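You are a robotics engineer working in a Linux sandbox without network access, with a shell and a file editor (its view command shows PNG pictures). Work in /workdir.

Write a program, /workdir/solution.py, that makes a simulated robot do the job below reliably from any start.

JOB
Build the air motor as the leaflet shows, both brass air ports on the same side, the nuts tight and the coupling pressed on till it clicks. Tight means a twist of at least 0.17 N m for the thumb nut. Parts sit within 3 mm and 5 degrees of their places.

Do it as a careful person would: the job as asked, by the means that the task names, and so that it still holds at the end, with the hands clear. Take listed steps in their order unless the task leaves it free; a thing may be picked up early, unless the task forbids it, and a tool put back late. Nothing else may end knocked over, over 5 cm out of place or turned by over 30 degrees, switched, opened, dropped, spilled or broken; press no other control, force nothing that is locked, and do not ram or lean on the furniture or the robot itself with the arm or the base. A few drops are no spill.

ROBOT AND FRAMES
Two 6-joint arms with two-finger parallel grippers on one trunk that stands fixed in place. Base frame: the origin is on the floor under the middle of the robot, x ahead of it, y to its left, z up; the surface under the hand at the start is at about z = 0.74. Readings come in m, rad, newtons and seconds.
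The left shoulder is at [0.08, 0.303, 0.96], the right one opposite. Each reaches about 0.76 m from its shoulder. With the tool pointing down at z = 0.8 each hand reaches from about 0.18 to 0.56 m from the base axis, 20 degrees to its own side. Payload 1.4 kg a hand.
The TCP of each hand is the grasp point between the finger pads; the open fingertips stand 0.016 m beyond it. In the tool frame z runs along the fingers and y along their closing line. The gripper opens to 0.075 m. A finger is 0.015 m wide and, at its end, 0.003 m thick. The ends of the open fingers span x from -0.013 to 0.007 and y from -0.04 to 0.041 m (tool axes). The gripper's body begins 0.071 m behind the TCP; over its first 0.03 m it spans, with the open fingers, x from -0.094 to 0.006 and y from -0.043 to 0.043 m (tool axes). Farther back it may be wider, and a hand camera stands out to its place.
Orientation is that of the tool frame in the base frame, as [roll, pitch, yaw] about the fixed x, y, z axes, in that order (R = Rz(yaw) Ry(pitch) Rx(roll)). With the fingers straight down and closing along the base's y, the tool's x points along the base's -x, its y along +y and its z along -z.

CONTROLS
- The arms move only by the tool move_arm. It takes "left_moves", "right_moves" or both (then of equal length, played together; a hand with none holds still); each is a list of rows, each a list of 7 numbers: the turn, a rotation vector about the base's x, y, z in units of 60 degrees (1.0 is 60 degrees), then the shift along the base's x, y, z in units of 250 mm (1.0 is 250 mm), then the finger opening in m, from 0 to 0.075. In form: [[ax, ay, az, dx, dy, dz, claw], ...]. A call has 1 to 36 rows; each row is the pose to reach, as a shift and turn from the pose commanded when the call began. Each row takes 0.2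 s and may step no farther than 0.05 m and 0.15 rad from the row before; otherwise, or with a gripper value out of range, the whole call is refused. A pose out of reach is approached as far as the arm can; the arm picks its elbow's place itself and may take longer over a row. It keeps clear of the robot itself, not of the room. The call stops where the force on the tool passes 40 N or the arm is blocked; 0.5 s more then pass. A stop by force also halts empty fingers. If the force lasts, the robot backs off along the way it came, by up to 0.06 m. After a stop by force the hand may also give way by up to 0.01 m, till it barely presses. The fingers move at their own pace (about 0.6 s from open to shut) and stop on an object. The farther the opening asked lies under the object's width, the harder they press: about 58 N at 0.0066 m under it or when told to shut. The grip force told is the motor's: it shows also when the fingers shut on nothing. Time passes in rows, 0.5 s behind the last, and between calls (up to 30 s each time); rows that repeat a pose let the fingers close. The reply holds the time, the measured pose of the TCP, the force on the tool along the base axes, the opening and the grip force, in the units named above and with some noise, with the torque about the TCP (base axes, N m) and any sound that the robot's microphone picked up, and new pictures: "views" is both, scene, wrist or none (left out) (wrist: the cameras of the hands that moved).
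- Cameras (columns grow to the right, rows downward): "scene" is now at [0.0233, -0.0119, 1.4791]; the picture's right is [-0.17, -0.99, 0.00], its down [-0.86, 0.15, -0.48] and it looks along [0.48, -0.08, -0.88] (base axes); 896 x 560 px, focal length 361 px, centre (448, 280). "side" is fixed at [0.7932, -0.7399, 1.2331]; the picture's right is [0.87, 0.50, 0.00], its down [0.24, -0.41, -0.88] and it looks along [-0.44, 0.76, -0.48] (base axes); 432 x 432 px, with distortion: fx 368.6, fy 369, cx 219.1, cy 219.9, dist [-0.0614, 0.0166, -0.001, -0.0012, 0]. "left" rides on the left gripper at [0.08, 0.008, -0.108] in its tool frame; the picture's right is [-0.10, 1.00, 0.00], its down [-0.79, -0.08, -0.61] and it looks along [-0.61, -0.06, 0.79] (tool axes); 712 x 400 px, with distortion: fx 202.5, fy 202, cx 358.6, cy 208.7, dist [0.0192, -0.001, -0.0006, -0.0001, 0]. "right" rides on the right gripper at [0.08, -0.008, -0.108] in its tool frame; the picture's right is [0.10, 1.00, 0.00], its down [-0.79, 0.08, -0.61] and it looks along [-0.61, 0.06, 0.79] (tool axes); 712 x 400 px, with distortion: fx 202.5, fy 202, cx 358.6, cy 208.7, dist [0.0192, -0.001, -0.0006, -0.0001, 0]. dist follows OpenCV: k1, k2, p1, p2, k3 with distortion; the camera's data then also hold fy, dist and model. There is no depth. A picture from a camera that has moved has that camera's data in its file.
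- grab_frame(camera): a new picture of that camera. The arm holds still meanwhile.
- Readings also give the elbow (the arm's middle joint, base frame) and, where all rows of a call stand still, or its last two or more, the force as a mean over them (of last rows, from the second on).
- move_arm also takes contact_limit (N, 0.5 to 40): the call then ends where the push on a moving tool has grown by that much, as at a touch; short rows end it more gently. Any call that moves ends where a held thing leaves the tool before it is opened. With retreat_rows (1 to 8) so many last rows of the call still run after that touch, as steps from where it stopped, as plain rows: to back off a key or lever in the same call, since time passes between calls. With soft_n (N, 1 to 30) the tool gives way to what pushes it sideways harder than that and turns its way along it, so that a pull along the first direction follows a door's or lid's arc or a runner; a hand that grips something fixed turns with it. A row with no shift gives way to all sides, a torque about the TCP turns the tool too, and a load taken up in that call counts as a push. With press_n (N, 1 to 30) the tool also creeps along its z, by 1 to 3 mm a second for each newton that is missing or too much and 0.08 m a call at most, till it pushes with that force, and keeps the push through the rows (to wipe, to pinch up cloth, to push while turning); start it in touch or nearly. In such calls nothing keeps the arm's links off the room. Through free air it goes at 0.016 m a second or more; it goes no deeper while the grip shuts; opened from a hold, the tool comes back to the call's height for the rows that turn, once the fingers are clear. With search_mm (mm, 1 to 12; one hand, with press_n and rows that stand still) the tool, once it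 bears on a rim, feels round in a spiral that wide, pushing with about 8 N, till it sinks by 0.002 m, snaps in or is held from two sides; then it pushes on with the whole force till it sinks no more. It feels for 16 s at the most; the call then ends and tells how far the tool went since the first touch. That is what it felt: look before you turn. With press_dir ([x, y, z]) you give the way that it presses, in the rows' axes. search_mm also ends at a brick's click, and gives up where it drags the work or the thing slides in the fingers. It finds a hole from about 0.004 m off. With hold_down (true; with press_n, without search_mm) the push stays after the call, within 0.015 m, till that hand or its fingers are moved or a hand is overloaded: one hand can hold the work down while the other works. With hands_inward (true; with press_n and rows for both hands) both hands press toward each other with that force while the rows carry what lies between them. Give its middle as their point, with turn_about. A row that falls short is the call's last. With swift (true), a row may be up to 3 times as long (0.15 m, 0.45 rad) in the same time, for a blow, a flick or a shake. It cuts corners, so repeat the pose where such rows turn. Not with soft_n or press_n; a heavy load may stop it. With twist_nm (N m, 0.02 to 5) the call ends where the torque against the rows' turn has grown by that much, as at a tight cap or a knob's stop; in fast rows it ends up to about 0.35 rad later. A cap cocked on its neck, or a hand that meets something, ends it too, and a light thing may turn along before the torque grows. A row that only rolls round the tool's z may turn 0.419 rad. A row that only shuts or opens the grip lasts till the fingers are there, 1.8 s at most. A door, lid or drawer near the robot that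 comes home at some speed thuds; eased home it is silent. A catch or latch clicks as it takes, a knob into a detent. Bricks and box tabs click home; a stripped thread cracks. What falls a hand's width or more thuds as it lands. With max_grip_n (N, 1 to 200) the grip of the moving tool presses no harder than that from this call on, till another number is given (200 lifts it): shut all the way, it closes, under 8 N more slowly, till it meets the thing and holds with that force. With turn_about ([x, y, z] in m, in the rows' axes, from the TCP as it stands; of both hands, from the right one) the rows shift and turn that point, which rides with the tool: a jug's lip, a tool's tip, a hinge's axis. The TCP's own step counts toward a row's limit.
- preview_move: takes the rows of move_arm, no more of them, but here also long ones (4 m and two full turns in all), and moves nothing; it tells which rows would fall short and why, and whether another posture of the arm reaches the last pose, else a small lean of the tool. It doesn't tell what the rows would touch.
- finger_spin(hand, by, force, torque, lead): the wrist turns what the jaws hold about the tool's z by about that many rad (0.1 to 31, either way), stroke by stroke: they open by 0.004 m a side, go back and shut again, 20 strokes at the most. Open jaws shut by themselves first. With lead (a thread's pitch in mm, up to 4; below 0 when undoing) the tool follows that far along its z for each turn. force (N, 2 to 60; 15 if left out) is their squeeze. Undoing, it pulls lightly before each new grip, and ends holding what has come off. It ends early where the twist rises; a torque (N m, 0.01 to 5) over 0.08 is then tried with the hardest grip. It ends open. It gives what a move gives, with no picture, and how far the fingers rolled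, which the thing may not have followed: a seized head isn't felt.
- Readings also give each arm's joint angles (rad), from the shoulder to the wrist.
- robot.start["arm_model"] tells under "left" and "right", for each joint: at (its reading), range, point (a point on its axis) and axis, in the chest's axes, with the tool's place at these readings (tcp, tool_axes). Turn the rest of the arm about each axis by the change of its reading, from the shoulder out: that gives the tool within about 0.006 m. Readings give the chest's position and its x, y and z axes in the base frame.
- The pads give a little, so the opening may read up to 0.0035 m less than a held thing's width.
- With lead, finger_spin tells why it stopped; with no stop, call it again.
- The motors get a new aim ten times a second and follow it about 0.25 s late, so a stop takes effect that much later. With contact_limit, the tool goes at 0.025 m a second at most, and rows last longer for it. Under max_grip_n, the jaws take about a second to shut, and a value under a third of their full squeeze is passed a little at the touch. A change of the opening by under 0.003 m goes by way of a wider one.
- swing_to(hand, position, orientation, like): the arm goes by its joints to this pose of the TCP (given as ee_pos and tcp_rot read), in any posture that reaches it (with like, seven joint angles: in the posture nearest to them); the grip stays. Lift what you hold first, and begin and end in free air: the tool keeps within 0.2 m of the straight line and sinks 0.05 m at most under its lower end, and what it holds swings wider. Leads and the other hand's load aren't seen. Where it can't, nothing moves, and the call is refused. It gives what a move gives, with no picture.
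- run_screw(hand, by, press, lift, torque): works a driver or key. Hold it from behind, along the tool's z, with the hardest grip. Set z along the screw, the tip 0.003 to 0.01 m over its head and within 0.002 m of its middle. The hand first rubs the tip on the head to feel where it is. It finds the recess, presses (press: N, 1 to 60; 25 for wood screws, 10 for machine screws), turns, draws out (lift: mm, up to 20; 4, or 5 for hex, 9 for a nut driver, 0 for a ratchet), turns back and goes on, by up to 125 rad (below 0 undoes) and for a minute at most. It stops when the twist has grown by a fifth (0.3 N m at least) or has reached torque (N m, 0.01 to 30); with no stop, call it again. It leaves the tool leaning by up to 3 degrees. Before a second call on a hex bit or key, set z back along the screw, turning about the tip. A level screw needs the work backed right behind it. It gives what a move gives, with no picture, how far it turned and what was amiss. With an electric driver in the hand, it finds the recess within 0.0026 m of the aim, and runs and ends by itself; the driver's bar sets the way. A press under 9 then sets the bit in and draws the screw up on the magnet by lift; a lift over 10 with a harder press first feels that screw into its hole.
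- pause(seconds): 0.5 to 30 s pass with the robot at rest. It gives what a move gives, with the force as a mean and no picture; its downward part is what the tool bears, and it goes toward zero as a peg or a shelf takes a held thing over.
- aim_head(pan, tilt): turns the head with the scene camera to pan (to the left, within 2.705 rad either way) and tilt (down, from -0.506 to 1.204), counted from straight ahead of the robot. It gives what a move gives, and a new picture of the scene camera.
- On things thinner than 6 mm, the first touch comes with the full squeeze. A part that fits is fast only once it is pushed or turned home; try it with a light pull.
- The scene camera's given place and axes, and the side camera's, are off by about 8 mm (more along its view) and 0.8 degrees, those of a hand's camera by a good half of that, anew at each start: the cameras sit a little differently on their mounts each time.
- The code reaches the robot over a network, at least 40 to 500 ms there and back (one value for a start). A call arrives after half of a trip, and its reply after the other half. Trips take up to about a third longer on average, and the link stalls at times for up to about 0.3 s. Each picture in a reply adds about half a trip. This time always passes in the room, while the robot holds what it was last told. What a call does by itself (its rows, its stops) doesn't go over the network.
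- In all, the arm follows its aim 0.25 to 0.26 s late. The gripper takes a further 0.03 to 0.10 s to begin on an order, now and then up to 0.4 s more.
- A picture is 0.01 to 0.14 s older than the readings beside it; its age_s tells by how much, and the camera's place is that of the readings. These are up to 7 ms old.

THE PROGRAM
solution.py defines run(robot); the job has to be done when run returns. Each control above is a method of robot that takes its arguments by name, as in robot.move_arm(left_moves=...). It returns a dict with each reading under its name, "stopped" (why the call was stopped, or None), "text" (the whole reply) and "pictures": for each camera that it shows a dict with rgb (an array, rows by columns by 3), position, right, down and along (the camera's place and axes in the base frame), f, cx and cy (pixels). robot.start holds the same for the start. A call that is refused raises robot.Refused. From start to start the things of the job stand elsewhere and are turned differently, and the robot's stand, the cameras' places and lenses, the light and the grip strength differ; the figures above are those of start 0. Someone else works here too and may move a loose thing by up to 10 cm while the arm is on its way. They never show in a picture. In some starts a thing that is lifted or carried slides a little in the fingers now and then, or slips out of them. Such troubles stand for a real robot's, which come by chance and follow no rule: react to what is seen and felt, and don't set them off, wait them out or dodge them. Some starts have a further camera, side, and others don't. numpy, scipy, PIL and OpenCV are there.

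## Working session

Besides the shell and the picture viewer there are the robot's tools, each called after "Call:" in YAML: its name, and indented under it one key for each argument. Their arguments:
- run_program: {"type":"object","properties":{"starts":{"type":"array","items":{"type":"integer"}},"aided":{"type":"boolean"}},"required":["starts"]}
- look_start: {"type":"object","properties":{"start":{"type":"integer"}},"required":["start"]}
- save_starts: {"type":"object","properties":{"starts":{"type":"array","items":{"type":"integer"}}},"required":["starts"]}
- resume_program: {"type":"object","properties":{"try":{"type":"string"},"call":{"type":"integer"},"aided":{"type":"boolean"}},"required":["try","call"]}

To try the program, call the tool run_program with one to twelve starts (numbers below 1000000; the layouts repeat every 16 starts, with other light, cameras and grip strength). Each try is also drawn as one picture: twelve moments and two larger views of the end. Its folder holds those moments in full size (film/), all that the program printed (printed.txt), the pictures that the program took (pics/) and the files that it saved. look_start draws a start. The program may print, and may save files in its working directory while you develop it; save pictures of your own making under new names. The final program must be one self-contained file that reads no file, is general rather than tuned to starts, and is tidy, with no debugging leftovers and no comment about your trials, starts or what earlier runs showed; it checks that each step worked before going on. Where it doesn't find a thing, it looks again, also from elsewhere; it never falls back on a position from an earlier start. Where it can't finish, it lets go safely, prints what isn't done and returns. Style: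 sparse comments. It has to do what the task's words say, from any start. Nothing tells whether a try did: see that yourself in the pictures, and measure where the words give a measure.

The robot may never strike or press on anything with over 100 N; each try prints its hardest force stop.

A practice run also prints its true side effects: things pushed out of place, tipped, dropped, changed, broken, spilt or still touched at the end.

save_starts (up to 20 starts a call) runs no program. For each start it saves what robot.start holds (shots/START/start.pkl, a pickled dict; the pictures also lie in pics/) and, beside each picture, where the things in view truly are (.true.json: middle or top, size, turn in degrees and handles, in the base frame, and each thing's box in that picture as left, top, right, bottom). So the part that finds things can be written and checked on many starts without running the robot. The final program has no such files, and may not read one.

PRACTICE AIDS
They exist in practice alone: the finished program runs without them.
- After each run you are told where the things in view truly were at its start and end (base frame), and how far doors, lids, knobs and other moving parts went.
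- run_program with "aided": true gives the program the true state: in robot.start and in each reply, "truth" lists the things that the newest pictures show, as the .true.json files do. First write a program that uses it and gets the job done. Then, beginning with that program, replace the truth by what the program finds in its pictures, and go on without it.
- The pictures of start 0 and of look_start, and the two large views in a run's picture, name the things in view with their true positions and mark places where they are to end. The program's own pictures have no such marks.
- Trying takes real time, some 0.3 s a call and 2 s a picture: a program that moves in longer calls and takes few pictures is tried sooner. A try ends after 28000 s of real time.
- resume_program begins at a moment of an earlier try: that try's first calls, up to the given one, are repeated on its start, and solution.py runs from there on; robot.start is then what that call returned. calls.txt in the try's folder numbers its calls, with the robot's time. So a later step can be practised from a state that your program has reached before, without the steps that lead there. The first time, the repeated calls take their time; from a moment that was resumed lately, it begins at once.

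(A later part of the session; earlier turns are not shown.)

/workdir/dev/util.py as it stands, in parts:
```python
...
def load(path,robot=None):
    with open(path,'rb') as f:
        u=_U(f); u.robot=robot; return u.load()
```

```bash
cd /workdir; cat src/h_bench.py src/i_hands.py
```

```text
# ---------------------------------------------------------------- knowing the bench

def note(*words):
    pass


class Bench:
    """Finds the things and keeps track of them."""

    def __init__(self, robot):
        self.robot, self.scene = robot, Scene()
        self.filter, self.world = self.scene.filter, self.scene.world
        self.left, self.right = self.arms = [Arm(robot, self.scene, side) for side in SHOULDER]
        self.left.other, self.right.other = self.right, self.left
        self.neck = Frame(self.filter, None, np.eye(4), np.zeros(6))
        self.head = Frame(self.filter, self.neck, np.eye(4), spread([6, 6, 10], 0.8))
        self.built, self.top = [], None
        for arm in self.arms:
            match = locate(View(robot.start["pictures"][arm.side], arm.camera), arm.tool, [],
                           self.scene.doubt(arm.camera, arm.tool))
            if match and match.share > 0.4:
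                self.filter.commit([term(self.filter, match.outline, match.rel, 1)])

    def overview(self, pan=0.0, tilt=1.0):
        for arm in self.arms:
            arm.park()
        picture = self.robot.aim_head(pan=pan, tilt=tilt)["pictures"]["scene"]
        self.neck.rel = told_pose(picture)
        return View(picture, self.head)

    def peek(self, point, turn=0.0):
        """Brings a free hand's camera near a point, from a heading turned by about that much. Returns the arm."""
        options = []
        for arm in self.arms:
            out = arm.outward(pose(None, point))
            for a, tilt, back in block(np.linspace(-92, 92, 9) * DEG, TILTS[:5], (0.0, 0.04, 0.08, 0.13, 0.2)):
                yaw = np.arctan2(out[1], out[0]) + a
                T = pose(tool_axes(yaw, tilt), [*(point[:2] - back * rz(yaw)[:2, 0]), 0.865])
                across = max(0, -np.sign(arm.home[1, 3]) * T[1, 3])
                options.append((norm((T @ arm.camera.rel)[:3, 3] - point) + 0.03 * tilt + 0.15 * abs(a - turn) + across, arm, T))
        for _, arm, T in sorted(options, key=lambda o: o[0]):
            if not arm.held and arm.reach(T) > 0.08 and arm.clearance(T, 0.06, self.scene.walls) > 0.025:
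                arm.other.park()
                route = arm.route(T, 0.06)
                if route:
                    arm.travel(T, 0.06, route)
                    return arm
        raise Trouble("no hand can look there")

    def settle(self, thing, level=TABLE):
        """Takes in that a thing stands upright on a level."""
        self.filter.constrain(self.world, thing, lambda T: [T[2, 3] - level, T[2, 0], T[2, 1]], [0.05 * MM, 1e-3, 1e-3])

    @staticmethod
    def first_doubt(kind):
        if kind == "bearing":
            return spread([20, 20, 8], [3, 3, 0])
        return spread([20, 20, 0.05], [0.05, 0.05, 9 * bool(SHAPES[kind].period)])

    def survey(self):
        """Finds every thing with the head, then looks at each from near."""
        scene = self.scene
        for pan, tilt in ((0, 1.0), (0.35, 0.9), (-0.35, 0.9), (0, 0.7), (0, 1.2)):
            view = self.overview(pan, tilt)
            if self.top is None:
                self.top, scene.walls = free_bench(view)
            known = len(scene.things)
            for kind, count in COUNTS.items():
                need = count - len(scene.all(kind))
                for match in detect(view, kind, scene.things, self.top, need + 2)[:need] if need else ():
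                    scene.add(kind, match.place, self.first_doubt(kind))
            scene.fit(view, scene.things[known:])
            if len(scene.things) == sum(COUNTS.values()):
                break
        else:
            raise Trouble("not found: " + ", ".join(k for k, n in COUNTS.items() if len(scene.all(k)) < n))
        for y in (-0.06, -0.02, 0.02, 0.06):
            vane = scene.add("vane", np.eye(4), np.zeros(6))
            vane.reset(scene.all("vane rack")[0], pose(None, [0, y, 0.006]), spread([0.8, 0.5, 0.2], [1.5, 1, 1]))
            vane.attach(self.world)
        for thing in sorted(scene.things[:-4], key=lambda t: (t.name != "cylinder", t.name == "bearing", t.pose()[1, 3])):
            self.study(thing)

    def study(self, thing):
        """Looks at a thing from near, and from other sides while there is doubt about it."""
        for turn in np.array([0, 70, -70, 35, -35]) * DEG:
            if not turn and thing.name in ("nut", "coupling", "rotor", "plate") and 0 < thing.nearest < 0.3:
                return
            arm = self.peek(apply(thing.pose(), thing.shape.middle), turn)
            view = arm.view()
            found = self.scene.fit(view, [] if thing.name == "bearing" else [thing], 5)
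            if thing.name == "bearing":
                found.update(self.study_bearing(view, thing))
            for other in found:
                distance = norm(view.camera.pose()[:3, 3] - other.pose()[:3, 3])
                other.nearest = min(other.nearest or 1, distance)
            if thing not in found:
                if not self.find_again(view, thing, 0.14) and turn:
                    break
            elif thing.name == "vane rack":
                return self.scene.fit(view, self.scene.all("vane"), 0)
            elif thing.name == "bearing rack":
                return self.choose(view, thing, [thing.pose(), thing.pose() @ pose(rz(np.pi))], spread([1, 1, 0], [0, 0, 1]))
            elif thing.name == "bearing":
                if turn:
                    return self.rest_bearing(thing)
            elif thing.name not in PORTS or abs(thing.port) > 25:
                return self.face_port(thing)
        if thing.name in PORTS and thing.nearest:
            return self.face_port(thing)
        raise Trouble("the %s is not to be seen" % thing.name)

    def face_port(self, thing):
        """Turns the model round if the port was seen on its other flank. Says whether it did."""
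        if thing.port >= 0:
            return False
        note("  FLIP", thing.name, thing.port)
        thing.turn(rz(np.pi))
        thing.loosen(spread([2, 2, 0], [0, 0, 3]))
        thing.port *= -1
        return True

    def choose(self, view, thing, places, sd):
        """Moves a thing to the one of several poses that the view bears out best."""
        others = self.scene.things + self.scene.tools
        match = locate(view, thing, others, self.scene.doubt(view.camera, thing) + thing.variance(sd), places)
        if match:
            thing.turn((inv(thing.pose()) @ view.camera.pose() @ match.outline.rel)[:3, :3])
            thing.loosen(sd)
        return self.scene.fit(view, [thing], 0)

    def study_bearing(self, view, bearing):
        """A bearing may sit on its peg, lie beside it or lean on it."""
        T = bearing.pose()
        return self.choose(view, bearing, [T, *(pose(R, T[:3, 3]) for R in LEANS)], spread(1.5, [7, 7, 0]))

    def rest_bearing(self, bearing):
        T, levels = bearing.pose(), TABLE + np.array([0, 0.016, 0.026])
        note("  bearing", show(T))
        if lean(T) < 12 * DEG and np.abs(levels - T[2, 3]).min() < 0.004:
            bearing.loosen(spread(0.5, [3, 3, 0]))
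            self.settle(bearing, levels[np.abs(levels - T[2, 3]).argmin()])

    def find_again(self, view, thing, reach):
        """Searches a view for a thing that has left its place."""
        others = [t for t in self.scene.things + self.scene.tools if t is not thing and not getattr(t, "parent", None) is thing]
        matches = detect(view, thing.name, others, self.top * (norm(GRID - thing.pose()[:2, 3]) < reach))
        if matches:
            note("  FOUND", thing.name, show(thing.pose()), "->", show(matches[0].place), "%.2f" % matches[0].score)
            thing.reset(self.world, matches[0].place, self.first_doubt(thing.name))
            thing.port = thing.nearest = 0.0
            self.scene.fit(view, [thing], 0)
        return bool(matches)

    def take_stock(self):
        """Checks with the head that the loose things are where they were, and follows those that are not."""
        view = self.overview()
        loose = [t for t in self.scene.things if t.parent in (None, self.world) and "rack" not in t.name]
        found = self.scene.fit(view, loose)
        for thing in loose:
            if thing not in found or found[thing].merit < 0.75:
                if self.find_again(view, thing, 0.2) or self.find_again(view, thing, 2):
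                    self.study(thing)
# ---------------------------------------------------------------- taking and leaving things

class Hands(Bench):
    def come_to(self, plan, alone=True):
        """Brings the open fingers round a thing."""
        arm, thing, grip, planned = plan.arm, plan.thing, plan.grip, plan.thing.pose()
        whole = self.built[0] if thing in self.built else thing
        if alone:
            arm.other.park()

        def goal(height=0.0):
            return shifted(thing.pose() @ plan.hold, UP * height)

        def check():
            found = arm.look(thing, *self.landmarks(thing), watch=whole)
            d = twist(planned, thing.pose())
            if not (thing in found or thing is whole and len(set(found) & set(self.landmarks(thing))) > 1) \
                    or norm(d[:3]) > 0.008 or norm(d[3:]) > 12 * DEG:
                raise Trouble("the %s is not where it was" % thing.name)

        top = apply(thing.pose(), thing.shape.corners)[:, 2].max()
        arm.travel(arm.raised(goal(), max(top + 0.02, arm.outline(goal())[:, 2].min() + 0.045))[-1], grip.wide)
        check()
        if self.face_port(thing):
            raise Trouble("the port of the %s is on the other side" % thing.name)
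        arm.follow([*arm.raised(goal(0.02), arm.outline(arm.pose())[:, 2].min() - 0.01)[::-1], goal(0.02)])
        arm.sink(goal(0.012), 0.8)
        check()
        arm.sink(goal(0.004), 0.7)
        note("  at grip", mm(arm.sink(goal())))
        arm.relax()
        check()

    def landmarks(self, thing):
        """The parts of the motor that can be seen, if the thing is on it or on its way there."""
        if thing not in self.built and not isinstance(thing.parent, ToolFrame):
            return []
        return [t for t in self.built if t is not thing and t.name not in ("vane", "bearing")]

    def close_on(self, arm, thing, grip):
        arm.grip_gap = gap = arm.fingers(0)[arm.side + "_finger_gap"]
        note("  closed", thing.name, gap)
        if not max(grip.width - 0.005, 0.0008) < gap < grip.width + 0.003:
            raise Trouble("the fingers missed the %s" % thing.name)

    def pick(self, plan):
        arm, thing, grip = plan.arm, plan.thing, plan.grip
        note("PICK", thing.name, arm.side, "%.2f" % plan.cost, show(thing.pose() @ plan.hold), show(plan.target @ plan.hold))
        self.come_to(plan)
        self.close_on(arm, thing, grip)
        arm.load = sum(WEIGHTS[t.name] for t in self.scene.things if t.rides_on(thing))
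        thing.attach(arm.tool)
        arm.held, arm.plan = thing, plan
        thing.loosen(spread([0.4, 2, 0.3], [2, 0.7, 2]), arm.pose())
        arm.tool.forget(0.7)
        point = [0, 0, grip.tip + 0.004]
        self.filter.constrain(arm.tool, thing, lambda T: [apply(T, point)[1], T[1, 2]], [0.2 * MM, 0.4 * DEG])
        if thing.name == "vane":
            self.filter.constrain(arm.tool, thing, lambda T: T[1, 0], 0.3 * DEG)
        self.lift(arm)
        self.see_held(arm)

    def see_held(self, arm, *marks, **options):
        found = arm.look(arm.held, *marks, **options)
        if arm.held not in found:
            raise Trouble("the %s sits askew in the fingers" % arm.held.name)
        return found

    def lift(self, arm, height=0.025):
        """Straight up, and clear of the motor if the load is on it."""
        level = arm.outline(arm.pose())[:, 2].min() + height
        if arm.held and self.built and arm.held is not self.built[0] \
                and norm(arm.held.pose()[:2, 3] - self.built[0].pose()[:2, 3]) < 0.05:
            level = max(level, self.motor_top() + 0.012)
        path = arm.raised(arm.pose(), level)
        arm.follow(path, step=0.015)
        if not arm.held:
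            arm.resync(path[-1])

    def motor_top(self):
        return max(apply(t.pose(), t.shape.corners)[:, 2].max() for t in self.built)

    def release(self, arm, opening):
        arm.load = 0.0
        arm.relax()
        arm.let_go()
        arm.fingers(opening)
        arm.tool.forget(0.7)

    def set_down(self, plan):
        arm, thing = plan.arm, plan.thing

        def goal(height):
            return shifted(plan.target, UP * height) @ inv(thing.rel)

        arm.travel(goal(0.025))
        self.see_held(arm)
        arm.line(goal(0.016))
        arm.sink(goal(0.008), 0.8)
        self.see_held(arm)
        arm.sink(goal(0.001))
        arm.sink(goal(-0.001), push=arm.load, step=0.005)
        note("  set down", mm(arm.miss(goal(0))), state(arm))
        self.release(arm, plan.grip.wide)
        thing.loosen(spread([1, 1, 3], [3, 3, 1.5]))
        self.settle(thing)
        self.lift(arm, 0.03)
        if thing not in arm.look(thing, watch=thing):
            raise Trouble("the %s did not stay where it was put" % thing.name)

    def free_spots(self, thing, side):
        """Places on the bench, away from the motor, that the hand on that side reaches from above; the best first."""
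        P = self.scene.cloud(np.array([0.3, 0, TABLE]), 0.7, thing)[::3, :2]
        spots = np.array(block(np.arange(0.28, 0.45, 0.02), side * np.arange(0.1, 0.45, 0.02), [TABLE]))
        spots = spots[self.top[tuple(np.round((spots[:, :2] - GRID[0, 0]) / CELL).astype(int).T)] > 0]
        room = np.array([min(norm(P - s[:2]).min(), norm(s[:2] - self.site[:2, 3]) - 0.06) for s in spots])
        score = np.minimum(room - thing.shape.radius, 0.07) - 0.15 * norm(spots[:, :2] - [0.36, 0.2 * side])
        return spots[np.argsort(-score)]

    def aside(self, thing, then=None):
        """A plan to put a thing on a free spot; if possible so that `then` finds a way on from there."""
        side, best = np.sign(thing.pose()[1, 3]) or 1, None
        turns = AROUND[::2] if thing.shape.period else [0]
        for spot in (*self.free_spots(thing, side)[:9:4], self.free_spots(thing, -side)[0]):
            targets = [pose(rz(a), spot) for a in turns]
            first = plan_carry(self.scene, self.arms, thing, targets, 0.025)
            best = best or first
            if first and (not then or then(first.target)):
                return first
            targets = [T for T in targets[:len(targets) * bool(first and thing.shape.period)] if then(T)]
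            plan = targets and plan_carry(self.scene, self.arms, thing, targets, 0.025)
            if plan:
                return plan
        if not best:
            raise Trouble("no hand can take the %s" % thing.name)
        return best

    def fetch(self, thing, targets, rise, tilts=(-15, 60), headings=AROUND):
        """Takes a thing so that it can be put on one of the targets, moving it nearer first if need be."""
        def way(here=None):
            return plan_carry(self.scene, self.arms, thing, targets(), rise, tilts, None, headings, here=here)

        for _ in range(3):
            plan = way()
            if plan:
                self.pick(plan)
                return plan
            if thing.name == "vane":
                break
            note("RELAY")
            plan = self.aside(thing, way)
            self.pick(plan)
            self.set_down(plan)
        raise Trouble("no hand can bring the %s to its place" % thing.name)

    def put_away(self, arm):
        """Leaves what a hand holds on a free spot."""
        thing, plan = arm.held, arm.plan
        self.lift(arm)
        for spot in self.free_spots(thing, np.sign(SHOULDER[arm.side][1]))[::4]:
            points = self.scene.cloud(spot, 0.3, thing)
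            cost, a = min((strain(arm, pose(rz(a), spot) @ inv(thing.rel), plan.grip.wide, points, 0.025, -0.001), a)
                          for a in AROUND)
            if cost < np.inf:
                plan.target = pose(rz(a), spot)
                return self.set_down(plan)
        raise Trouble("there is no place to leave the %s" % thing.name)

    def clear_hands(self):
        for arm in sorted(self.arms, key=lambda a: -a.pose()[2, 3]):
            if arm.held:
                self.put_away(arm)
            elif arm.outline(arm.pose())[:, 2].min() < 0.85:
                arm.relax()
                arm.fingers(max(arm.opening, min(0.075, arm.tool.shape.gap + 0.012)))
                self.lift(arm, 0.855 - arm.outline(arm.pose())[:, 2].min())
            arm.park()
```

```bash
cd /workdir; cat src/j_job.py src/k_run.py
```

```text
# ---------------------------------------------------------------- the job

class Seat:
    """Where a part belongs on another, and heights over that: where it first meets something, and the way down."""

    def __init__(self, on, place, entry, stages, play, tilts=(-15, 30), turn=0.0, headings=AROUND):
        self.on, self.rel, self.play = on, pose(rz(turn), np.array(place) * MM), play
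        self.entry, self.stages, self.tilts, self.headings = entry * MM, np.array(stages) * MM, tilts, headings
        self.rise = self.entry - self.stages[-1] + 0.02

    def pose(self):
        return self.on.pose() @ self.rel

    def targets(self, thing):
        turns = np.arange(0, 2 * np.pi - 0.01, thing.shape.period or 2 * np.pi)
        return [self.pose() @ pose(rz(a), UP * self.stages[-1]) for a in turns]


PITCH, LEAD_IN, TIGHT = 1 * MM, 6 * MM, 0.44
ROLL_STIFFNESS = 7.0
TRIES = 5


class Job(Hands):
    # ------------------------------------------------------------ lowering a part into its seat

    def over(self, plan, seat, height, offset=(0, 0), turn=0.0):
        """The tool's pose that holds the part at a height over its seat."""
        return seat.pose() @ plan.turn @ pose(rz(turn), [*offset, height]) @ inv(plan.thing.rel)

    @staticmethod
    def height(thing, seat):
        return (inv(seat.pose()) @ thing.pose())[2, 3]

    def see_both(self, arm):
        marks = self.landmarks(arm.held)
        if not set(self.see_held(arm, *marks, watch=self.base)) & set(marks):
            raise Trouble("the motor is not where it was")

    def carry_to(self, thing, seat):
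        plan = self.fetch(thing, lambda: seat.targets(thing), seat.rise, seat.tilts, seat.headings)
        plan.turn = pose(rz(heading(inv(seat.pose()) @ plan.target)))
        arm, T = plan.arm, self.over(plan, seat, seat.entry + 0.02)
        arm.travel([T, *arm.raised(T, self.motor_top() + 0.012)][-1])
        self.see_both(arm)
        return plan

    def line_up(self, plan, seat):
        """Brings the part to rest just over the opening."""
        arm = plan.arm

        def goal(height):
            return self.over(plan, seat, seat.entry + height)

        for _ in range(3):
            arm.line(goal(0.016))
            arm.trim = -STICK * UP
            arm.sink(goal(0.009), 0.8)
            arm.sink(goal(0.005), 0.6)
            self.see_both(arm)
            if norm(arm.miss(goal(0.005))) < 0.003:
                break
        arm.sink(goal(0.003), 0.5)
        note("  lined up", mm(arm.sink(goal(0.0015), 0.5)), state(arm))

    def wiggle(self, plan, seat, height, radius, push):
        """Pushes the part toward a height while circling and twisting it, which frees it from a chamfer."""
        arm, turn = plan.arm, (1.5 if plan.thing.shape.period else 6) * DEG
        angles = np.arange(19) * np.pi / 3
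        radii = radius * np.minimum(angles / (2 * np.pi), 1) * np.minimum((angles[-1] - angles) / 3, 1)
        poses = [self.over(plan, seat, height, r * rz(a)[:2, 0], turn * np.sin(a * 2 / 3)) for a, r in zip(angles, radii)]
        arm.follow([shifted(T, arm.trim * [1, 1, 0]) for T in poses], push=push)

    def lower(self, plan, seat, height, radii=(0.002, 0.004), slack=0.002):
        """Lets the part down to a height. Says whether it got there."""
        plan.arm.sink(self.over(plan, seat, height), step=0.003)
        note("  lower", plan.thing.name, mm(height), mm((inv(seat.pose() @ plan.turn) @ plan.thing.pose())[:3, 3]), state(plan.arm))
        for radius in radii:
            if self.height(plan.thing, seat) < height + slack:
                break
            self.wiggle(plan, seat, height, radius, 2)
            self.base.loosen(spread([0.7, 0.7, 0], [0, 0, 1]))
            note("  wiggle", mm(radius), mm((inv(seat.pose() @ plan.turn) @ plan.thing.pose())[:3, 3]), state(plan.arm))
        return self.height(plan.thing, seat) < height + slack

    def insert(self, thing, seat):
        """Fetches a part and lowers it as far as it goes. Returns the plan, with the part still held."""
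        plan = self.carry_to(thing, seat)
        for _ in range(3):
            self.line_up(plan, seat)
            if self.lower(plan, seat, seat.stages[0]):
                break
            thing.loosen(spread([0.4, 0, 0.4], [0, 1.5, 0]), plan.arm.pose())
        else:
            raise Trouble("the %s does not go in" % thing.name)
        for height in seat.stages[1:]:
            if not self.lower(plan, seat, height):
                raise Trouble("the %s sticks" % thing.name)
        return plan

    def leave(self, plan, seat, height=0.0):
        """Lets go of a part that is to end at a height over its seat."""
        self.release(plan.arm, plan.grip.narrow)
        self.lift(plan.arm, 0.03)
        plan.thing.reset(seat.on, seat.rel @ plan.turn @ pose(None, UP * height), seat.play)
        self.built.append(plan.thing)

    def inspect(self, arm, thing, seat):
        """The part's height over its seat, as the hand's camera sees it; infinite if it is not there."""
        self.base.loosen(spread([0.7, 0.7, 0], [0, 0, 0.7]))
        thing.loosen(spread([0.2, 0.2, 4], [1.5, 1.5, 0]))
        found = arm.look(thing, *self.landmarks(thing), watch=self.base)
        note("INSPECT", thing.name, thing in found, show(inv(seat.pose()) @ thing.pose()))
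        return self.height(thing, seat) if thing in found else np.inf

    def confirm(self, plan, seat, most, height=0.0):
        """Makes sure that a part that was left is down in its seat."""
        thing = plan.thing
        if self.inspect(plan.arm, thing, seat) > height + most:
            arm = self.peek(seat.pose()[:3, 3], 40 * DEG)
            if self.inspect(arm, thing, seat) > height + most:
                self.built.remove(thing)
                thing.attach(self.world)
                raise Trouble("the %s is not in its seat" % thing.name)
        thing.reset(seat.on, seat.rel @ plan.turn @ pose(None, UP * height), seat.play)

    def press(self, arm, T, opening, force):
        """Pushes down with the fingertips, which end at the tool pose T."""
        arm.line(shifted(T, UP * 0.022), opening)
        arm.trim = -STICK * UP
        arm.sink(shifted(T, UP * 0.014), 0.8)
        arm.sink(T, step=0.004)
        note("  press", mm(arm.sink(T, push=force, step=0.008)), state(arm))
        arm.relax()
        self.lift(arm, 0.03)

    # ------------------------------------------------------------ the steps

    def loose(self, kind):
        return min((t for t in self.scene.all(kind) if t not in self.built), key=lambda t: norm(t.pose()[:2, 3] - [0.3, 0]))

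    def choose_site(self):
        """The motor is built where both hands reach it, its ports facing away, so that each can work at one stud."""
        self.base = self.scene.all("base")[0]

        def cost(spot):
            return 8 * norm(spot[:2] - [0.34, 0]) + sum(1 + 9 * ("rack" in t.name) for t in self.in_the_way(spot))

        self.site = pose(rz(np.pi / 2), min(np.array(block((0.32, 0.34, 0.36), np.linspace(-0.04, 0.04, 5), [TABLE])), key=cost))

    def in_the_way(self, spot):
        return [t for t in self.scene.things if not t.rides_on(self.base)
                and norm(apply(t.pose(), t.shape.skin)[:, :2] - spot[:2]).min() < 0.05 + 0.5 * t.shape.height]

    def place_base(self):
        d = twist(self.site, self.base.pose())
        if norm(d[:3]) > 0.03 or norm(d[3:]) > 20 * DEG:
            for thing in self.in_the_way(self.site[:3, 3]):
                if "rack" not in thing.name:
                    plan = self.aside(thing)
                    self.pick(plan)
                    self.set_down(plan)
            self.set_down(self.fetch(self.base, lambda: [self.site], 0.025))
            if self.face_port(self.base):
                raise Trouble("the port of the base is on the other side")
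        self.built = self.built or [self.base]

    def fit_part(self, kind, seat):
        plan = self.insert(self.loose(kind), seat)
        arm = plan.arm
        note("  home", mm(arm.sink(self.over(plan, seat, 0), push=arm.load + 3)), state(arm))
        self.leave(plan, seat)
        self.confirm(plan, seat, 0.003)

    def fit_cylinder(self):
        self.fit_part("cylinder", Seat(self.base, [0, 0, 16], 66, (60, 48, 36, 24, 12, 4, 0), spread([0.4, 0.4, 0.1], [0.1, 0.1, 0.7])))

    def fit_rotor(self):
        self.fit_part("rotor", Seat(self.base, [0, 0, 7.3], 39.5, (33, 22, 11, 4, 0), spread([0.4, 0.4, 0.2], [0.3, 0.3, 2])))

    def fit_plate(self):
        self.fit_part("plate", Seat(self.base, [0, 0, 56], 28.5, (25, 20, 12, 4, 0), spread([0.5, 0.5, 0.1], [0.1, 0.1, 0.9])))

    def fit_bearing(self, upper):
        if upper:
            seat = Seat(self.base, [0, 0, 62], 22.5, (17, 9.5), spread([0.5, 0.5, 0.1], 0.2), (-15, 45))
        else:
            seat = Seat(self.base, [0, 0, 8], 8, (4,), spread([0.15, 0.15, 0.1], 0.2), (-15, 38), headings=(0, np.pi))
        plan = self.insert(self.loose("bearing"), seat)
        self.leave(plan, seat)
        arm = plan.arm
        self.press(arm, pose(tool_axes(heading(arm.pose()) + np.pi), seat.pose()[:3, 3] + UP * 0.024), 0.016, 6)
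        arm.fingers(0.04)
        self.confirm(plan, seat, 0.0035)

    def turn_for(self, slot):
        """The turn of the rotor that brings a slot to the wide side of the bore."""
        return wrap(np.pi / 2 - heading(self.scene.all("rotor")[0].rel) - slot * np.pi / 2)

    def turn_rotor(self, by):
        rotor = self.scene.all("rotor")[0]
        if abs(by) < 8 * DEG:
            return
        plan = plan_carry(self.scene, self.arms, rotor, [rotor.pose() @ pose(rz(by))], 0.02, (0, 0), [SHAFT], sweep=by)
        if not plan:
            raise Trouble("no hand can turn the rotor")
        arm = plan.arm
        note("TURN", by / DEG, arm.side)
        self.come_to(plan)
        self.close_on(arm, rotor, SHAFT)
        hold, start = inv(rotor.pose()) @ arm.pose(), arm.pose()
        arm.follow([rotor.pose() @ pose(rz(a)) @ hold for a in np.linspace(0, by, 2 + int(abs(by) / 0.13))[1:]])
        rotor.turn(rz(by + wrap(heading(arm.pose()) - heading(start) - by)))
        arm.relax()
        arm.fingers(SHAFT.wide)
        rotor.loosen(spread([0.2, 0.2, 0.1], [0.3, 0.3, 3]))
        self.base.loosen(spread([0.5, 0.5, 0], [0, 0, 0.7]))
        self.lift(arm)
        arm.look(rotor, *self.landmarks(rotor))
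        note("  rotor", show(rotor.rel))

    def fit_vane(self, number):
        rotor, vane = self.scene.all("rotor")[0], self.loose("vane")
        if not any(t.name == "vane" for t in self.built):
            self.first_slot = round(self.turn_for(0) / (np.pi / 2))
        slot = self.first_slot - number
        a = slot * np.pi / 2
        seat = Seat(rotor, [14.4 * np.cos(a), 14.4 * np.sin(a), 8.7], 39.5, (33.5, 26, 16),
                    spread([1.2, 0.2, 0.3], [0.5, 1.5, 2]), (30, 65), a)

        def reached(by):
            turn = rotor.pose() @ pose(rz(by)) @ inv(rotor.pose())
            return plan_carry(self.scene, self.arms, vane, [turn @ T for T in seat.targets(vane)], seat.rise, seat.tilts)

        turns = wrap(self.turn_for(slot) + np.array([0, 20, -20, 35, -35, 48, -48]) * DEG)
        self.turn_rotor(next((by for by in turns if reached(by - 5 * DEG) and reached(by + 5 * DEG)), turns[0]))
        plan = self.insert(vane, seat)
        self.leave(plan, seat)
        if self.inspect(plan.arm, plan.thing, seat) > 0.005:
            self.press(plan.arm, pose(plan.arm.pose()[:3, :3], seat.pose()[:3, 3] + UP * 0.042 - 0.016 * plan.arm.pose()[:3, 2]), 0.001, 3)
            self.confirm(plan, seat, 0.005)
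        plan.thing.reset(rotor, seat.rel, seat.play)

    def nut_seat(self, stud):
        return Seat(self.base, [stud, 0, 70], 12, (7,), spread([0.15, 0.15, 0.3], 0.1), (-15, 45))

    def start_nut(self, stud):
        seat = self.nut_seat(stud)
        plan = self.insert(self.loose("nut"), seat)
        plan.arm.sink(self.over(plan, seat, LEAD_IN), push=2)
        self.leave(plan, seat, LEAD_IN)
        self.confirm(plan, seat, 0.003, LEAD_IN)

    def nut_on(self, stud):
        nut = next(t for t in self.built if t.name == "nut" and t.rel[0, 3] * stud > 0)
        return nut, self.left if nut.pose()[1, 3] > self.base.pose()[1, 3] else self.right

    @staticmethod
    def on_nut(nut, yaw):
        return pose(None, nut.pose()[:3, 3]) @ NUT.tool(yaw, 0)

    def roll(self, arm, nut, to, lead=0.0, **options):
        """Turns the hand round the nut's axis to a heading. Returns the reply and how far it went clockwise."""
        out = np.arctan2(*arm.outward(nut.pose())[1::-1])

        def now():
            return out + wrap(heading(arm.pose()) + np.pi - out)

        start = now()
        steps = np.linspace(start, to, 2 + int(abs(to - start) / 0.135))[1:]
        reply = arm.follow([shifted(self.on_nut(nut, a), UP * lead * (a - start) / (2 * np.pi)) for a in steps], **options)
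        return reply, start - now()

    def grip_nut(self, arm, nut, yaw):
        self.roll(arm, nut, yaw)
        self.base.loosen(spread([0.7, 0.7, 0], [0, 0, 2]))
        if nut not in arm.look(nut, *self.landmarks(nut), watch=self.base):
            raise Trouble("the nut is not to be seen")
        arm.line(self.on_nut(nut, yaw))
        self.close_on(arm, nut, NUT)

    @staticmethod
    def free_nut(arm):
        arm.relax()
        arm.fingers(NUT.wide)

    def stroke(self, arm, nut, first, last, twist_nm):
        """One turn of the nut by the fingers. Says whether the twist rose."""
        self.grip_nut(arm, nut, first)
        reply, turned = self.roll(arm, nut, last, PITCH, push=5, twist_nm=twist_nm)
        nut.rel = shifted(nut.rel, -UP * PITCH * turned / (2 * np.pi))
        nut.loosen(spread([0, 0, 0.1], 0))
        note("  stroke", round(turned / DEG), "height", mm(nut.rel[2, 3] - 0.07), state(arm))
        self.free_nut(arm)
        return bool(reply["stopped"])

    def reach_nut(self, arm, nut, yaw, alone):
        self.come_to(Plan(0, arm, nut, NUT, inv(nut.pose()) @ self.on_nut(nut, yaw), None), alone)

    def run_nut_down(self, stud):
        """Spins a nut till it is about a turn from the plate."""
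        nut, arm = self.nut_on(stud)
        out = np.arctan2(*arm.outward(nut.pose())[1::-1])

        def span():
            ends = []
            for sign in (1, -1):
                ways = out + sign * np.arange(0, 125, 5) * DEG
                ends.append(ways[max(0, np.argmin([arm.reach(self.on_nut(nut, a)) > 0.09 for a in ways] + [0]) - 1)])
            return ends

        self.reach_nut(arm, nut, out, True)
        for _ in range(30):
            first, last = span()
            spare = (nut.rel[2, 3] - 0.07 - 0.6 * MM) / PITCH * 2 * np.pi
            if spare < 0.6 or self.stroke(arm, nut, first, max(last, first - spare), 0.28):
                return self.clear_hands()
        raise Trouble("the nut does not run down")

    def hold_motor(self, arm):
        plan = plan_carry(self.scene, [arm], self.base, [self.base.pose()], 0.025, (59, 61), [FLANKS])
        if not plan:
            raise Trouble("no hand can hold the motor")
        note("HOLD", show(self.base.pose() @ plan.hold))
        self.come_to(plan)
        self.close_on(arm, self.base, FLANKS)
        arm.relax()
        self.base.loosen(spread([1.5, 1.5, 0], [0, 0, 2]))
        arm.look(*self.landmarks(self.base), watch=self.base)

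    def tighten(self, stud):
        """One hand holds the motor by its flanks while the other turns the nut home."""
        nut, arm = self.nut_on(stud)
        self.hold_motor(arm.other)
        middle = wrap(heading(arm.other.pose()) + np.pi / 2, np.pi) + np.sign(SHOULDER[arm.side][1]) * 33 * DEG
        first, last = middle + 29 * DEG, middle - 29 * DEG
        self.reach_nut(arm, nut, first, False)
        for _ in range(30):
            if self.stroke(arm, nut, first, last, 0.28) and self.pull_tight(arm, nut, first, last):
                break
        else:
            raise Trouble("the nut does not get tight")
        seated = self.inspect(arm, nut, self.nut_seat(stud)) < 0.0025
        self.clear_hands()
        if not seated:
            raise Trouble("the nut jams above the plate")

    def pull_tight(self, arm, nut, first, last):
        """Winds up the soft wrist by the angle that the wanted twist takes, till the nut follows no more."""
        self.grip_nut(arm, nut, first)
        twists, angle = [], TIGHT / ROLL_STIFFNESS + 0.9 * DEG
        while len(twists) < 30 and wrap(heading(arm.pose()) + np.pi - last) > 0:
            reply = arm.follow([self.on_nut(nut, heading(arm.pose()) + np.pi - angle)], hold=4)
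            twists.append(reply[arm.side + "_torque"][2])
            note("  tight %.1f %.2f" % (heading(arm.pose()) / DEG, twists[-1]), "holder", reply[arm.other.side + "_torque"][2], "lag %.2f" % (rotvec(arm.command[:3, :3] @ arm.tool.reading[:3, :3].T)[2] / DEG))
            if len(twists) > 2 and (np.mean(twists[-2:]) > TIGHT or max(twists[-3:]) < 0.55 * TIGHT):
                break
        self.free_nut(arm)
        return np.mean(twists[-2:]) > 0.9 * TIGHT

    def fit_coupling(self):
        seat = Seat(self.base, [0, 0, 72], 12.5, (8.5,), spread([0.5, 0.5, 0.3], 0.5), (0, 10))
        plan = self.insert(self.loose("coupling"), seat)
        arm, snapped = plan.arm, False
        for push in np.arange(4, 29, 3):
            arm.sink(self.over(plan, seat, max(0, self.height(plan.thing, seat) - 0.002)), push=push, step=0.01)
            note("  push", push, mm(self.height(plan.thing, seat)), state(arm))
            if snapped:
                break
            snapped = "snap" in arm.reply["text"] or "click" in arm.reply["text"]
        here = arm.pose()
        for push in (0.6 * push, 0.3 * push, 0):
            arm.follow([here], push=push, hold=0)
        if not snapped:
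            raise Trouble("the coupling did not click")
        self.leave(plan, seat)
        self.confirm(plan, seat, 0.004)

    def steps(self):
        yield "placing the base", self.place_base
        yield "the lower bearing", lambda: self.fit_bearing(False)
        yield "the cylinder", self.fit_cylinder
        yield "the rotor", self.fit_rotor
        for number in range(4):
            yield "vane %d" % (number + 1), lambda n=number: self.fit_vane(n)
        for slot in (4, 5):
            yield "turning the vanes in", lambda s=slot: self.turn_rotor(self.turn_for(self.first_slot - s))
        yield "the end plate", self.fit_plate
        yield "the upper bearing", lambda: self.fit_bearing(True)
        for name, step in (("starting", self.start_nut), ("running down", self.run_nut_down), ("tightening", self.tighten)):
            for number, stud in enumerate(STUDS):
                yield "%s nut %d" % (name, number + 1), lambda f=step, s=stud: f(s)
        yield "the coupling", self.fit_coupling

    def attempt(self, step):
        for number in range(TRIES):
            try:
                if number:
                    self.clear_hands()
                    self.take_stock()
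                self.place_base()
                return step()
            except Trouble as trouble:
                note("TROUBLE", trouble)
                if number == TRIES - 1:
                    raise
def run(robot):
    job = Job(robot)
    steps, done = list(job.steps()), 0
    try:
        job.survey()
        job.choose_site()
        for _, step in steps:
            job.attempt(step)
            done += 1
    except (Trouble, robot.Refused) as trouble:
        print("Stopped: %s. Not done: %s." % (trouble, ", ".join(name for name, _ in steps[done:])))
    try:
        job.clear_hands()
    except (Trouble, robot.Refused) as trouble:
        print("The hands are not clear: %s." % trouble)
    if done == len(steps):
        print("The air motor is built.")
```

```bash
cd /workdir; cat dev/hook.py dev/full.py dev/mk.sh dev/fake.py dev/common.py dev/ed.py
```

```text
# ---- dev hook
np.set_printoptions(precision=3,suppress=True,linewidth=170)
_log=open('dev.log','a',buffering=1)
_tl=open('truth.jsonl','a',buffering=1); RING=[]
class Spy:
    def __init__(s,robot,n=0): s.r=robot; s.n=n; s.start=robot.start; s.Refused=robot.Refused; s.clock=0; s.truth=None; s.all={}
    def __getattr__(s,k):
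        f=getattr(s.r,k)
        def g(**kw):
            r=f(**kw); s.n+=1; s.clock=r.get('clock',s.clock); s.truth=r.get('truth',s.truth); s.all.update({(t['name'],*np.round(t['centre'][:2],2)):t for t in r.get('truth',[])})
            if r.get('truth'): print(json.dumps([s.n,s.clock,[[t['name'].split()[-1],t['centre'],t.get('yaw'),t.get('tilt'),t['foot_top_z']] for t in r['truth']]]),file=_tl)
            extra=[l for l in r['text'].split('\n') if not l.startswith(('left_','right_','clock','chest','head','left joints','right joints','truth'))]
            if k!='grab_frame' and (extra or r['stopped']): note('  <%s>'%k,extra)
            return r
        return g
SPY=None
def note(*w):
    print('%4d %6.1f'%(SPY.n,SPY.clock),*w,file=_log)
    if w[0] in ('TROUBLE','FAILED'):
        for n,b in RING: open('v%04d.pkl'%n,'wb').write(b)
        RING.clear(); checkpoint(SPY.job,'trouble')
_fit=Scene.fit
def err(t):
    if not SPY.truth or "rack" in t.name: return ''
    c=apply(t.pose(),[0,-0.0015*(t.name in('base','cylinder')),t.shape.height/2]); L=[x for x in SPY.truth if x['name'].split()[-1]==t.name]
    if not L: return '?'
    x=min(L,key=lambda x:norm(c-x['centre'])); return 'E%s%s z%.0f-%.0f'%(t.name[:2],mm(c-x['centre']),*(np.array(x['foot_top_z'])*1e3-740))+(' t%s'%x['tilt'] if x['tilt'] else '')+(' y%.0f'%(wrap(heading(t.pose())-x['yaw']*DEG,t.shape.period)/DEG) if t.shape.period else '')
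def _spyfit(s,view,wanted=(),extra=3):
    kw=dict(extra=extra)
    snap=io.BytesIO(); _P(snap).dump((s,view,wanted,kw)); open('v%04d.pkl'%SPY.n,'wb').write(snap.getvalue()) if SNAP else 0
    RING.append((SPY.n,snap.getvalue())); del RING[:-5]
    t0=time.time(); before=view.camera.pose(); rel={t:inv(before)@t.pose() for t in wanted}; found=_fit(s,view,wanted,**kw); after=view.camera.pose()
    outs=[Outline(view,t,s.things+s.tools) for t in dict.fromkeys([*found,*wanted])]
    note('  look',getattr(view.camera.parent,'side','head')[0],'%.1fs'%(time.time()-t0),' '.join('%s%s %.2f/%.2f/%.0f'%(t.name[:4],'*'*(t in wanted),m.share,m.tint,m.surprise) for t,m in found.items()),'MISS' if set(wanted)-set(found) else '',*[t.name for t in wanted if t not in found],
         *['| d%s %s'%(t.name[:3],f6(twist(rel[t],inv(after)@t.pose()))) for t in wanted[:1]],*[err(t) for t in wanted[:2]])
    cv2.imwrite('raw%04d.png'%SPY.n,view.rgb[...,::-1]) if SNAP else 0; cv2.imwrite('o%04d.jpg'%SPY.n,draw(view,[(o,o.rel) for o in outs if len(o.P)]),[1,90])
    return found
Scene.fit=_spyfit
SNAP=False
_play=Arm.play
def _spyplay(s,commands,opening=None,**kw):
    r=_play(s,commands,opening,**kw)
    with open('moves.pkl','ab') as f: pickle.dump(dict(n=SPY.n,side=s.side,cmd=s.command,read=s.tool.reading,F=r[s.side+'_wrist_force'],Tq=r[s.side+'_torque'],held=s.held and s.held.name,kw=kw,true=s.pose()),f)
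    return r
Arm.play=_spyplay
def checkpoint(job,name=''):
    save(job,'ck%d.pkl'%SPY.n); note('CHECKPOINT',SPY.n,name)
def from_truth(job,T):
    sc=job.scene
    for n in 'base cylinder plate rotor nut coupling bearing vane'.split():
        for t in T.get(n,[]):
            Tt=pose(rz(t['yaw']*DEG),[*t['centre'][:2],t['foot_top_z'][0]])
            if n in('base','cylinder'): Tt=Tt@pose(None,[0,0.0015,0])
            sc.add(n,Tt,spread([0.6,0.6,0.05 if n not in('bearing','vane') else 0.3],[0.05,0.05,0.5 if SHAPES[n].period else 0.01] if n!='vane' else [1.5,1,1]))
    v=np.mean([t['centre'] for t in T['vane']],0); a=rz(T['vane'][0]['yaw']*DEG)
    sc.add('vane rack',pose(a,[*v[:2],0.74]),spread([1,1,0.05],[0.05,0.05,0.5]))
    b=np.mean([t['centre'] for t in T['bearing']],0)
    sc.add('bearing rack',pose(a,np.r_[b[:2],0.74]+a@[0,0.03,0]),spread([1,1,0.05],[0.05,0.05,0.5]))
    sc.walls=np.array([[0.71+0.6*z,y,0.74+z] for z in np.arange(0,0.27,0.02) for y in np.arange(-0.2,0.2,0.02)])
def state(arm): 
    r=arm.reply; s=arm.side
    return 'read-cmd %s F %s Tq %s gap %.4f'%(mm(arm.tool.reading[:3,3]-arm.command[:3,3]),r[s+'_wrist_force'],r[s+'_torque'],r[s+'_finger_gap'])
def begin(robot,resume=None):
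    global SPY
    SPY=Spy(robot,int(resume.split('ck')[-1][:-4]) if resume else 0)
    SPY.job=load('/workdir/runs/'+resume,SPY) if resume else Job(SPY)
    return SPY.job
import traceback
def run(robot):
    start=int(os.getcwd().split('start')[-1]) if 'start' in os.getcwd() else -1
    job=begin(robot,RESUME)
    try:
        if not RESUME:
            job.done=0; job.survey(); job.choose_site(); checkpoint(job,'survey')
            for t in job.scene.things: note('   ',t.name,show(t.pose()),'port %.0f'%t.port,err(t))
        for name,step in list(job.steps())[job.done:UPTO]:
            note('STEP',name)
            job.attempt(step); job.done+=1; checkpoint(job,'after '+name)
        job.clear_hands(); note('DONE'); print('DONE')
    except Exception as e:
        note('FAILED',traceback.format_exc()); print('FAILED at',job.done,repr(e))
#!/bin/bash
# usage: mk.sh experiment.py [resume] [upto] [tries]
cd /workdir; for f in src/[a-j]*.py dev/util.py dev/hook.py "$1"; do cat $f; echo; echo; done > solution.py
echo "RESUME='${2}' or None; UPTO=${3:-None}; TRIES=${4:-3}" >> solution.py
python3 -m py_compile solution.py && echo built
# offline kinematic stand-in: python3 dev/fake.py RUN/ckN.pkl ...
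exec(open('/workdir/dev/common.py').read())
import traceback
LOG=[]
def note(*w): LOG.append(' '.join(map(str,w)))
def state(arm): return ''
class Spy:
    class Refused(Exception): pass
    def __init__(s): s.t=0; s.n=0; s.width=0.02; s.tq=0
    def move_arm(s,**kw):
        s.n+=1
        for arm in s.job.arms:
            rows=kw.get(arm.side+'_moves')
            if not rows: continue
            assert len(rows)<=36; last=np.zeros(7)
            for r in np.array(rows):
                assert norm(r[3:6]-last[3:6])*0.25<=0.05 and norm(rotvec(rot(r[:3]*60*DEG)@rot(last[:3]*60*DEG).T))<=0.15*(3 if kw.get('swift') else 1) and 0<=r[6]<=0.075,(r,last); last=r
            T=pose(rot(last[:3]*60*DEG)@arm.command[:3,:3],arm.command[:3,3]+last[3:6]*0.25); s.t+=0.2*len(rows)+0.6
            q=joints(arm.side,T)
            if q is not None and arm.load:
                Tt=arm.tool.true_pose(q); force=arm.load*Tt[2,:3]; point=apply(arm.held.rel,arm.held.shape.middle)
                T=forward(arm.side,q-jacobian(arm.side,q).T@np.r_[force,np.cross(point,force)]/STIFFNESS)
            s.r[arm.side+'_ee_pos']=T[:3,3]; s.r[arm.side+'_tcp_rot']=Rotation.from_matrix(T[:3,:3]).as_euler('xyz')
            s.r[arm.side+'_finger_gap']=last[6] or s.width; s.r[arm.side+'_torque']=[0,0,0.6]
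        s.r['stopped']='twist' if 'twist_nm' in kw and s.job.holding else None; s.r['text']='snap'
        return dict(s.r)
class M: merit=1; share=1
def fake():
    Scene.fit=lambda s,view,wanted=(),extra=3:{t:M for t in wanted}
    Scene.has_moved=lambda *a:False
    Arm.view=lambda s:None
    Bench.take_stock=lambda s:None
    co=Hands.close_on
    def close_on(s,arm,thing,grip): s.robot.width=grip.width; s.holding=getattr(s,'holding',0) or grip is FLANKS; co(s,arm,thing,grip)
    Hands.close_on=close_on
fake(); TRIES=1
def play(job,tag,verbose=False):
    R=job.robot; R.job=job; R.r={}; job.holding=False
    for a in job.arms: R.r.update({k:v for k,v in a.reply.items() if k.startswith(a.side)})
    LOG.clear(); t0=time.time(); name='site'
    try:
        job.choose_site()
        for name,step in job.steps(): note('STEP',name); job.attempt(step)
        job.clear_hands(); res='ok'
    except Exception as e:
        res='FAILED %s: %r'%(name,e)
        if not isinstance(e,Trouble) or verbose: traceback.print_exc()
    picks=[l.split() for l in LOG if l.startswith('PICK')]
    print(tag,res,'%.0fs cpu, %.0fs, %d calls'%(time.time()-t0,R.t,R.n),mm(job.site[:2,3]),' '.join('%s%s%.0f'%(p[1][:2],p[2][0].upper(),180-float(p[10])) for p in picks),'relays',LOG.count('RELAY'),flush=True)
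    if verbose: print('\n'.join(l for l in LOG if not l.startswith('  ')))
    return res
if __name__=='__main__':
    for p in sys.argv[1:]:
        if p!='-v': play(load(p,Spy()),p.split('/')[-2],'-v' in sys.argv)
import sys,pickle,json,glob,time,os
import numpy as np
np.set_printoptions(precision=3,suppress=True,linewidth=170)
for f in sorted(glob.glob('/workdir/src/*.py')): exec(compile(open(f).read(),f,'exec'))
exec(compile(open('/workdir/dev/util.py').read(),'util','exec'))
def moves(run):
    f=open(sorted(glob.glob('/workdir/runs/%s*/moves.pkl'%run),key=len)[0],'rb'); M={}
    try:
        while 1: m=pickle.load(f); M[m['n']]=m
    except EOFError: return M
def _p(f): return '/workdir/'+(f if '.' in f else 'src/'+f+'.py')
def sub(f,a,b,n=1):
    f=_p(f); s=open(f).read(); assert s.count(a)>=1,(f,a); assert n==0 or s.count(a)==n,(f,a,s.count(a)); open(f,'w').write(s.replace(a,b))
def cut(f,a,b,new):
    f=_p(f); s=open(f).read(); i=s.index(a); j=s.index(b,i) if b else len(s); open(f,'w').write(s[:i]+new+s[j:])
```

```bash
cd /workdir; python3 - <<'E'
import pickle,re,collections
for r in ('034_start10','034_start3'):
    d=pickle.load(open('runs/%s/prev.pkl'%r,'rb'))
    c=collections.Counter(re.sub(r'[-\d.]+','#',t)[:260] for _,_,t in d)
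    for k,v in c.most_common(8): print(r,v,repr(k))
E
cat runs/034_start3/dev.log | grep -v '^right_\|^chest\|^head' | cut -c1-200
```

```text
034_start10 167 'every row is in reach'
034_start10 98 'left hand would fall short: row # (row #: the arm would meet the other arm; short by # m and # rad; no clear posture reaches the last pose from here; it does with the tool turned by [#, #, #] rad about the base axes)'
034_start10 60 "left hand would fall short: row # (row #: the arm would meet the robot's body; short by # m and # rad; no clear posture reaches the last pose from here; it does with the tool turned by [#, #, #] rad about the base axes)"
034_start10 49 "left hand would fall short: row # (row #: the arm would meet the robot's body; short by # m and # rad; another posture of the arm reaches the last pose)"
034_start10 24 'left hand would fall short: row # (row #: the arm would meet the other arm; short by # m and # rad; no clear posture reaches the last pose from here)'
034_start10 2 'left hand would fall short: row # (row #: the arm would meet the other arm; short by # m and # rad; another posture of the arm reaches the last pose)'
034_start3 256 'every row is in reach'
034_start3 73 "left hand would fall short: row # (row #: the arm would meet the robot's body; short by # m and # rad; no clear posture reaches the last pose from here; it does with the tool turned by [#, #, #] rad about the base axes)"
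034_start3 71 "left hand would fall short: row # (row #: the arm would meet the robot's body; short by # m and # rad; another posture of the arm reaches the last pose)"
   0    0.0 grab keys ['stopped', 'text', 'taken', 'truth', 'pictures'] taken
   1    3.0 home read-cmd [0.8, 1.9, 0.3] F [2.0, 1.1, -1.0] Tq [0.02, 0.03, 0.0] gap 0.0751
   2    4.5   <move_arm> ['left hand out of reach, approached as far as the arm can: row 3 (row 3: joint 4 at its end (1 is at the shoulder); short by 0.034 m and 0.0 rad)']
   2    4.5 far read-cmd [-0.0, -0.1, -156.7] F [-2.1, -1.2, -2.5] Tq [0.02, -0.01, 0.01] gap 0.0751 , 0.2, -0.7]
left joints allow a turn about the tool's z of: [0.873, -2.094]
   3    6.7 back read-cmd [1.8, 0.2, 3.8] F [1.1, 1.6, 0.5] Tq [-0.03, 0.04, 0.01] gap 0.0751 [-1.8, -0.2, -3.8]
   4    7.8 swing 1.0999999999999996 read-cmd [0.1, 0.7, 0.8] F [5.3, 1.8, 2.3] Tq [-0.04, 0.04, 0.06] gap 0.0751 .0, 0.0]
   6   11.4   wob read-cmd [1.4, -0.7, -0.5] F [3.5, 3.2, 1.9] Tq [0.0, 0.0, -0.09] gap 0.0751
   8   15.2   wob read-cmd [-1.9, -1.4, -1.4] F [-1.7, -1.3, -1.4] Tq [0.03, -0.01, 0.01] gap 0.0751
  10   18.6   wob read-cmd [-0.4, -0.7, 1.7] F [0.6, -0.2, 0.1] Tq [0.0, 0.02, 0.02] gap 0.0751
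  12   22.0   wob read-cmd [-0.3, -0.2, -0.7] F [1.1, -0.6, -0.6] Tq [0.04, 0.0, -0.01] gap 0.0751
  13   23.0 swing 1.0 read-cmd [0.1, -0.5, -0.7] F [-0.6, -0.4, -0.5] Tq [0.04, 0.0, 0.01] gap 0.0751 , -0.01]
  15   26.8   wob read-cmd [0.4, 1.1, -1.8] F [1.8, 1.4, 0.8] Tq [0.02, 0.01, -0.01] gap 0.0751
  17   30.5   wob read-cmd [-0.8, -0.3, -0.8] F [-1.9, -0.4, -1.5] Tq [0.0, -0.03, 0.0] gap 0.0751
  19   33.8   wob read-cmd [-0.6, -0.0, 1.9] F [0.1, 0.5, 0.8] Tq [0.0, 0.06, -0.03] gap 0.0751
  21   37.2   wob read-cmd [-0.6, -0.0, -1.5] F [0.2, -0.5, -0.9] Tq [0.05, 0.0, 0.0] gap 0.0751
```

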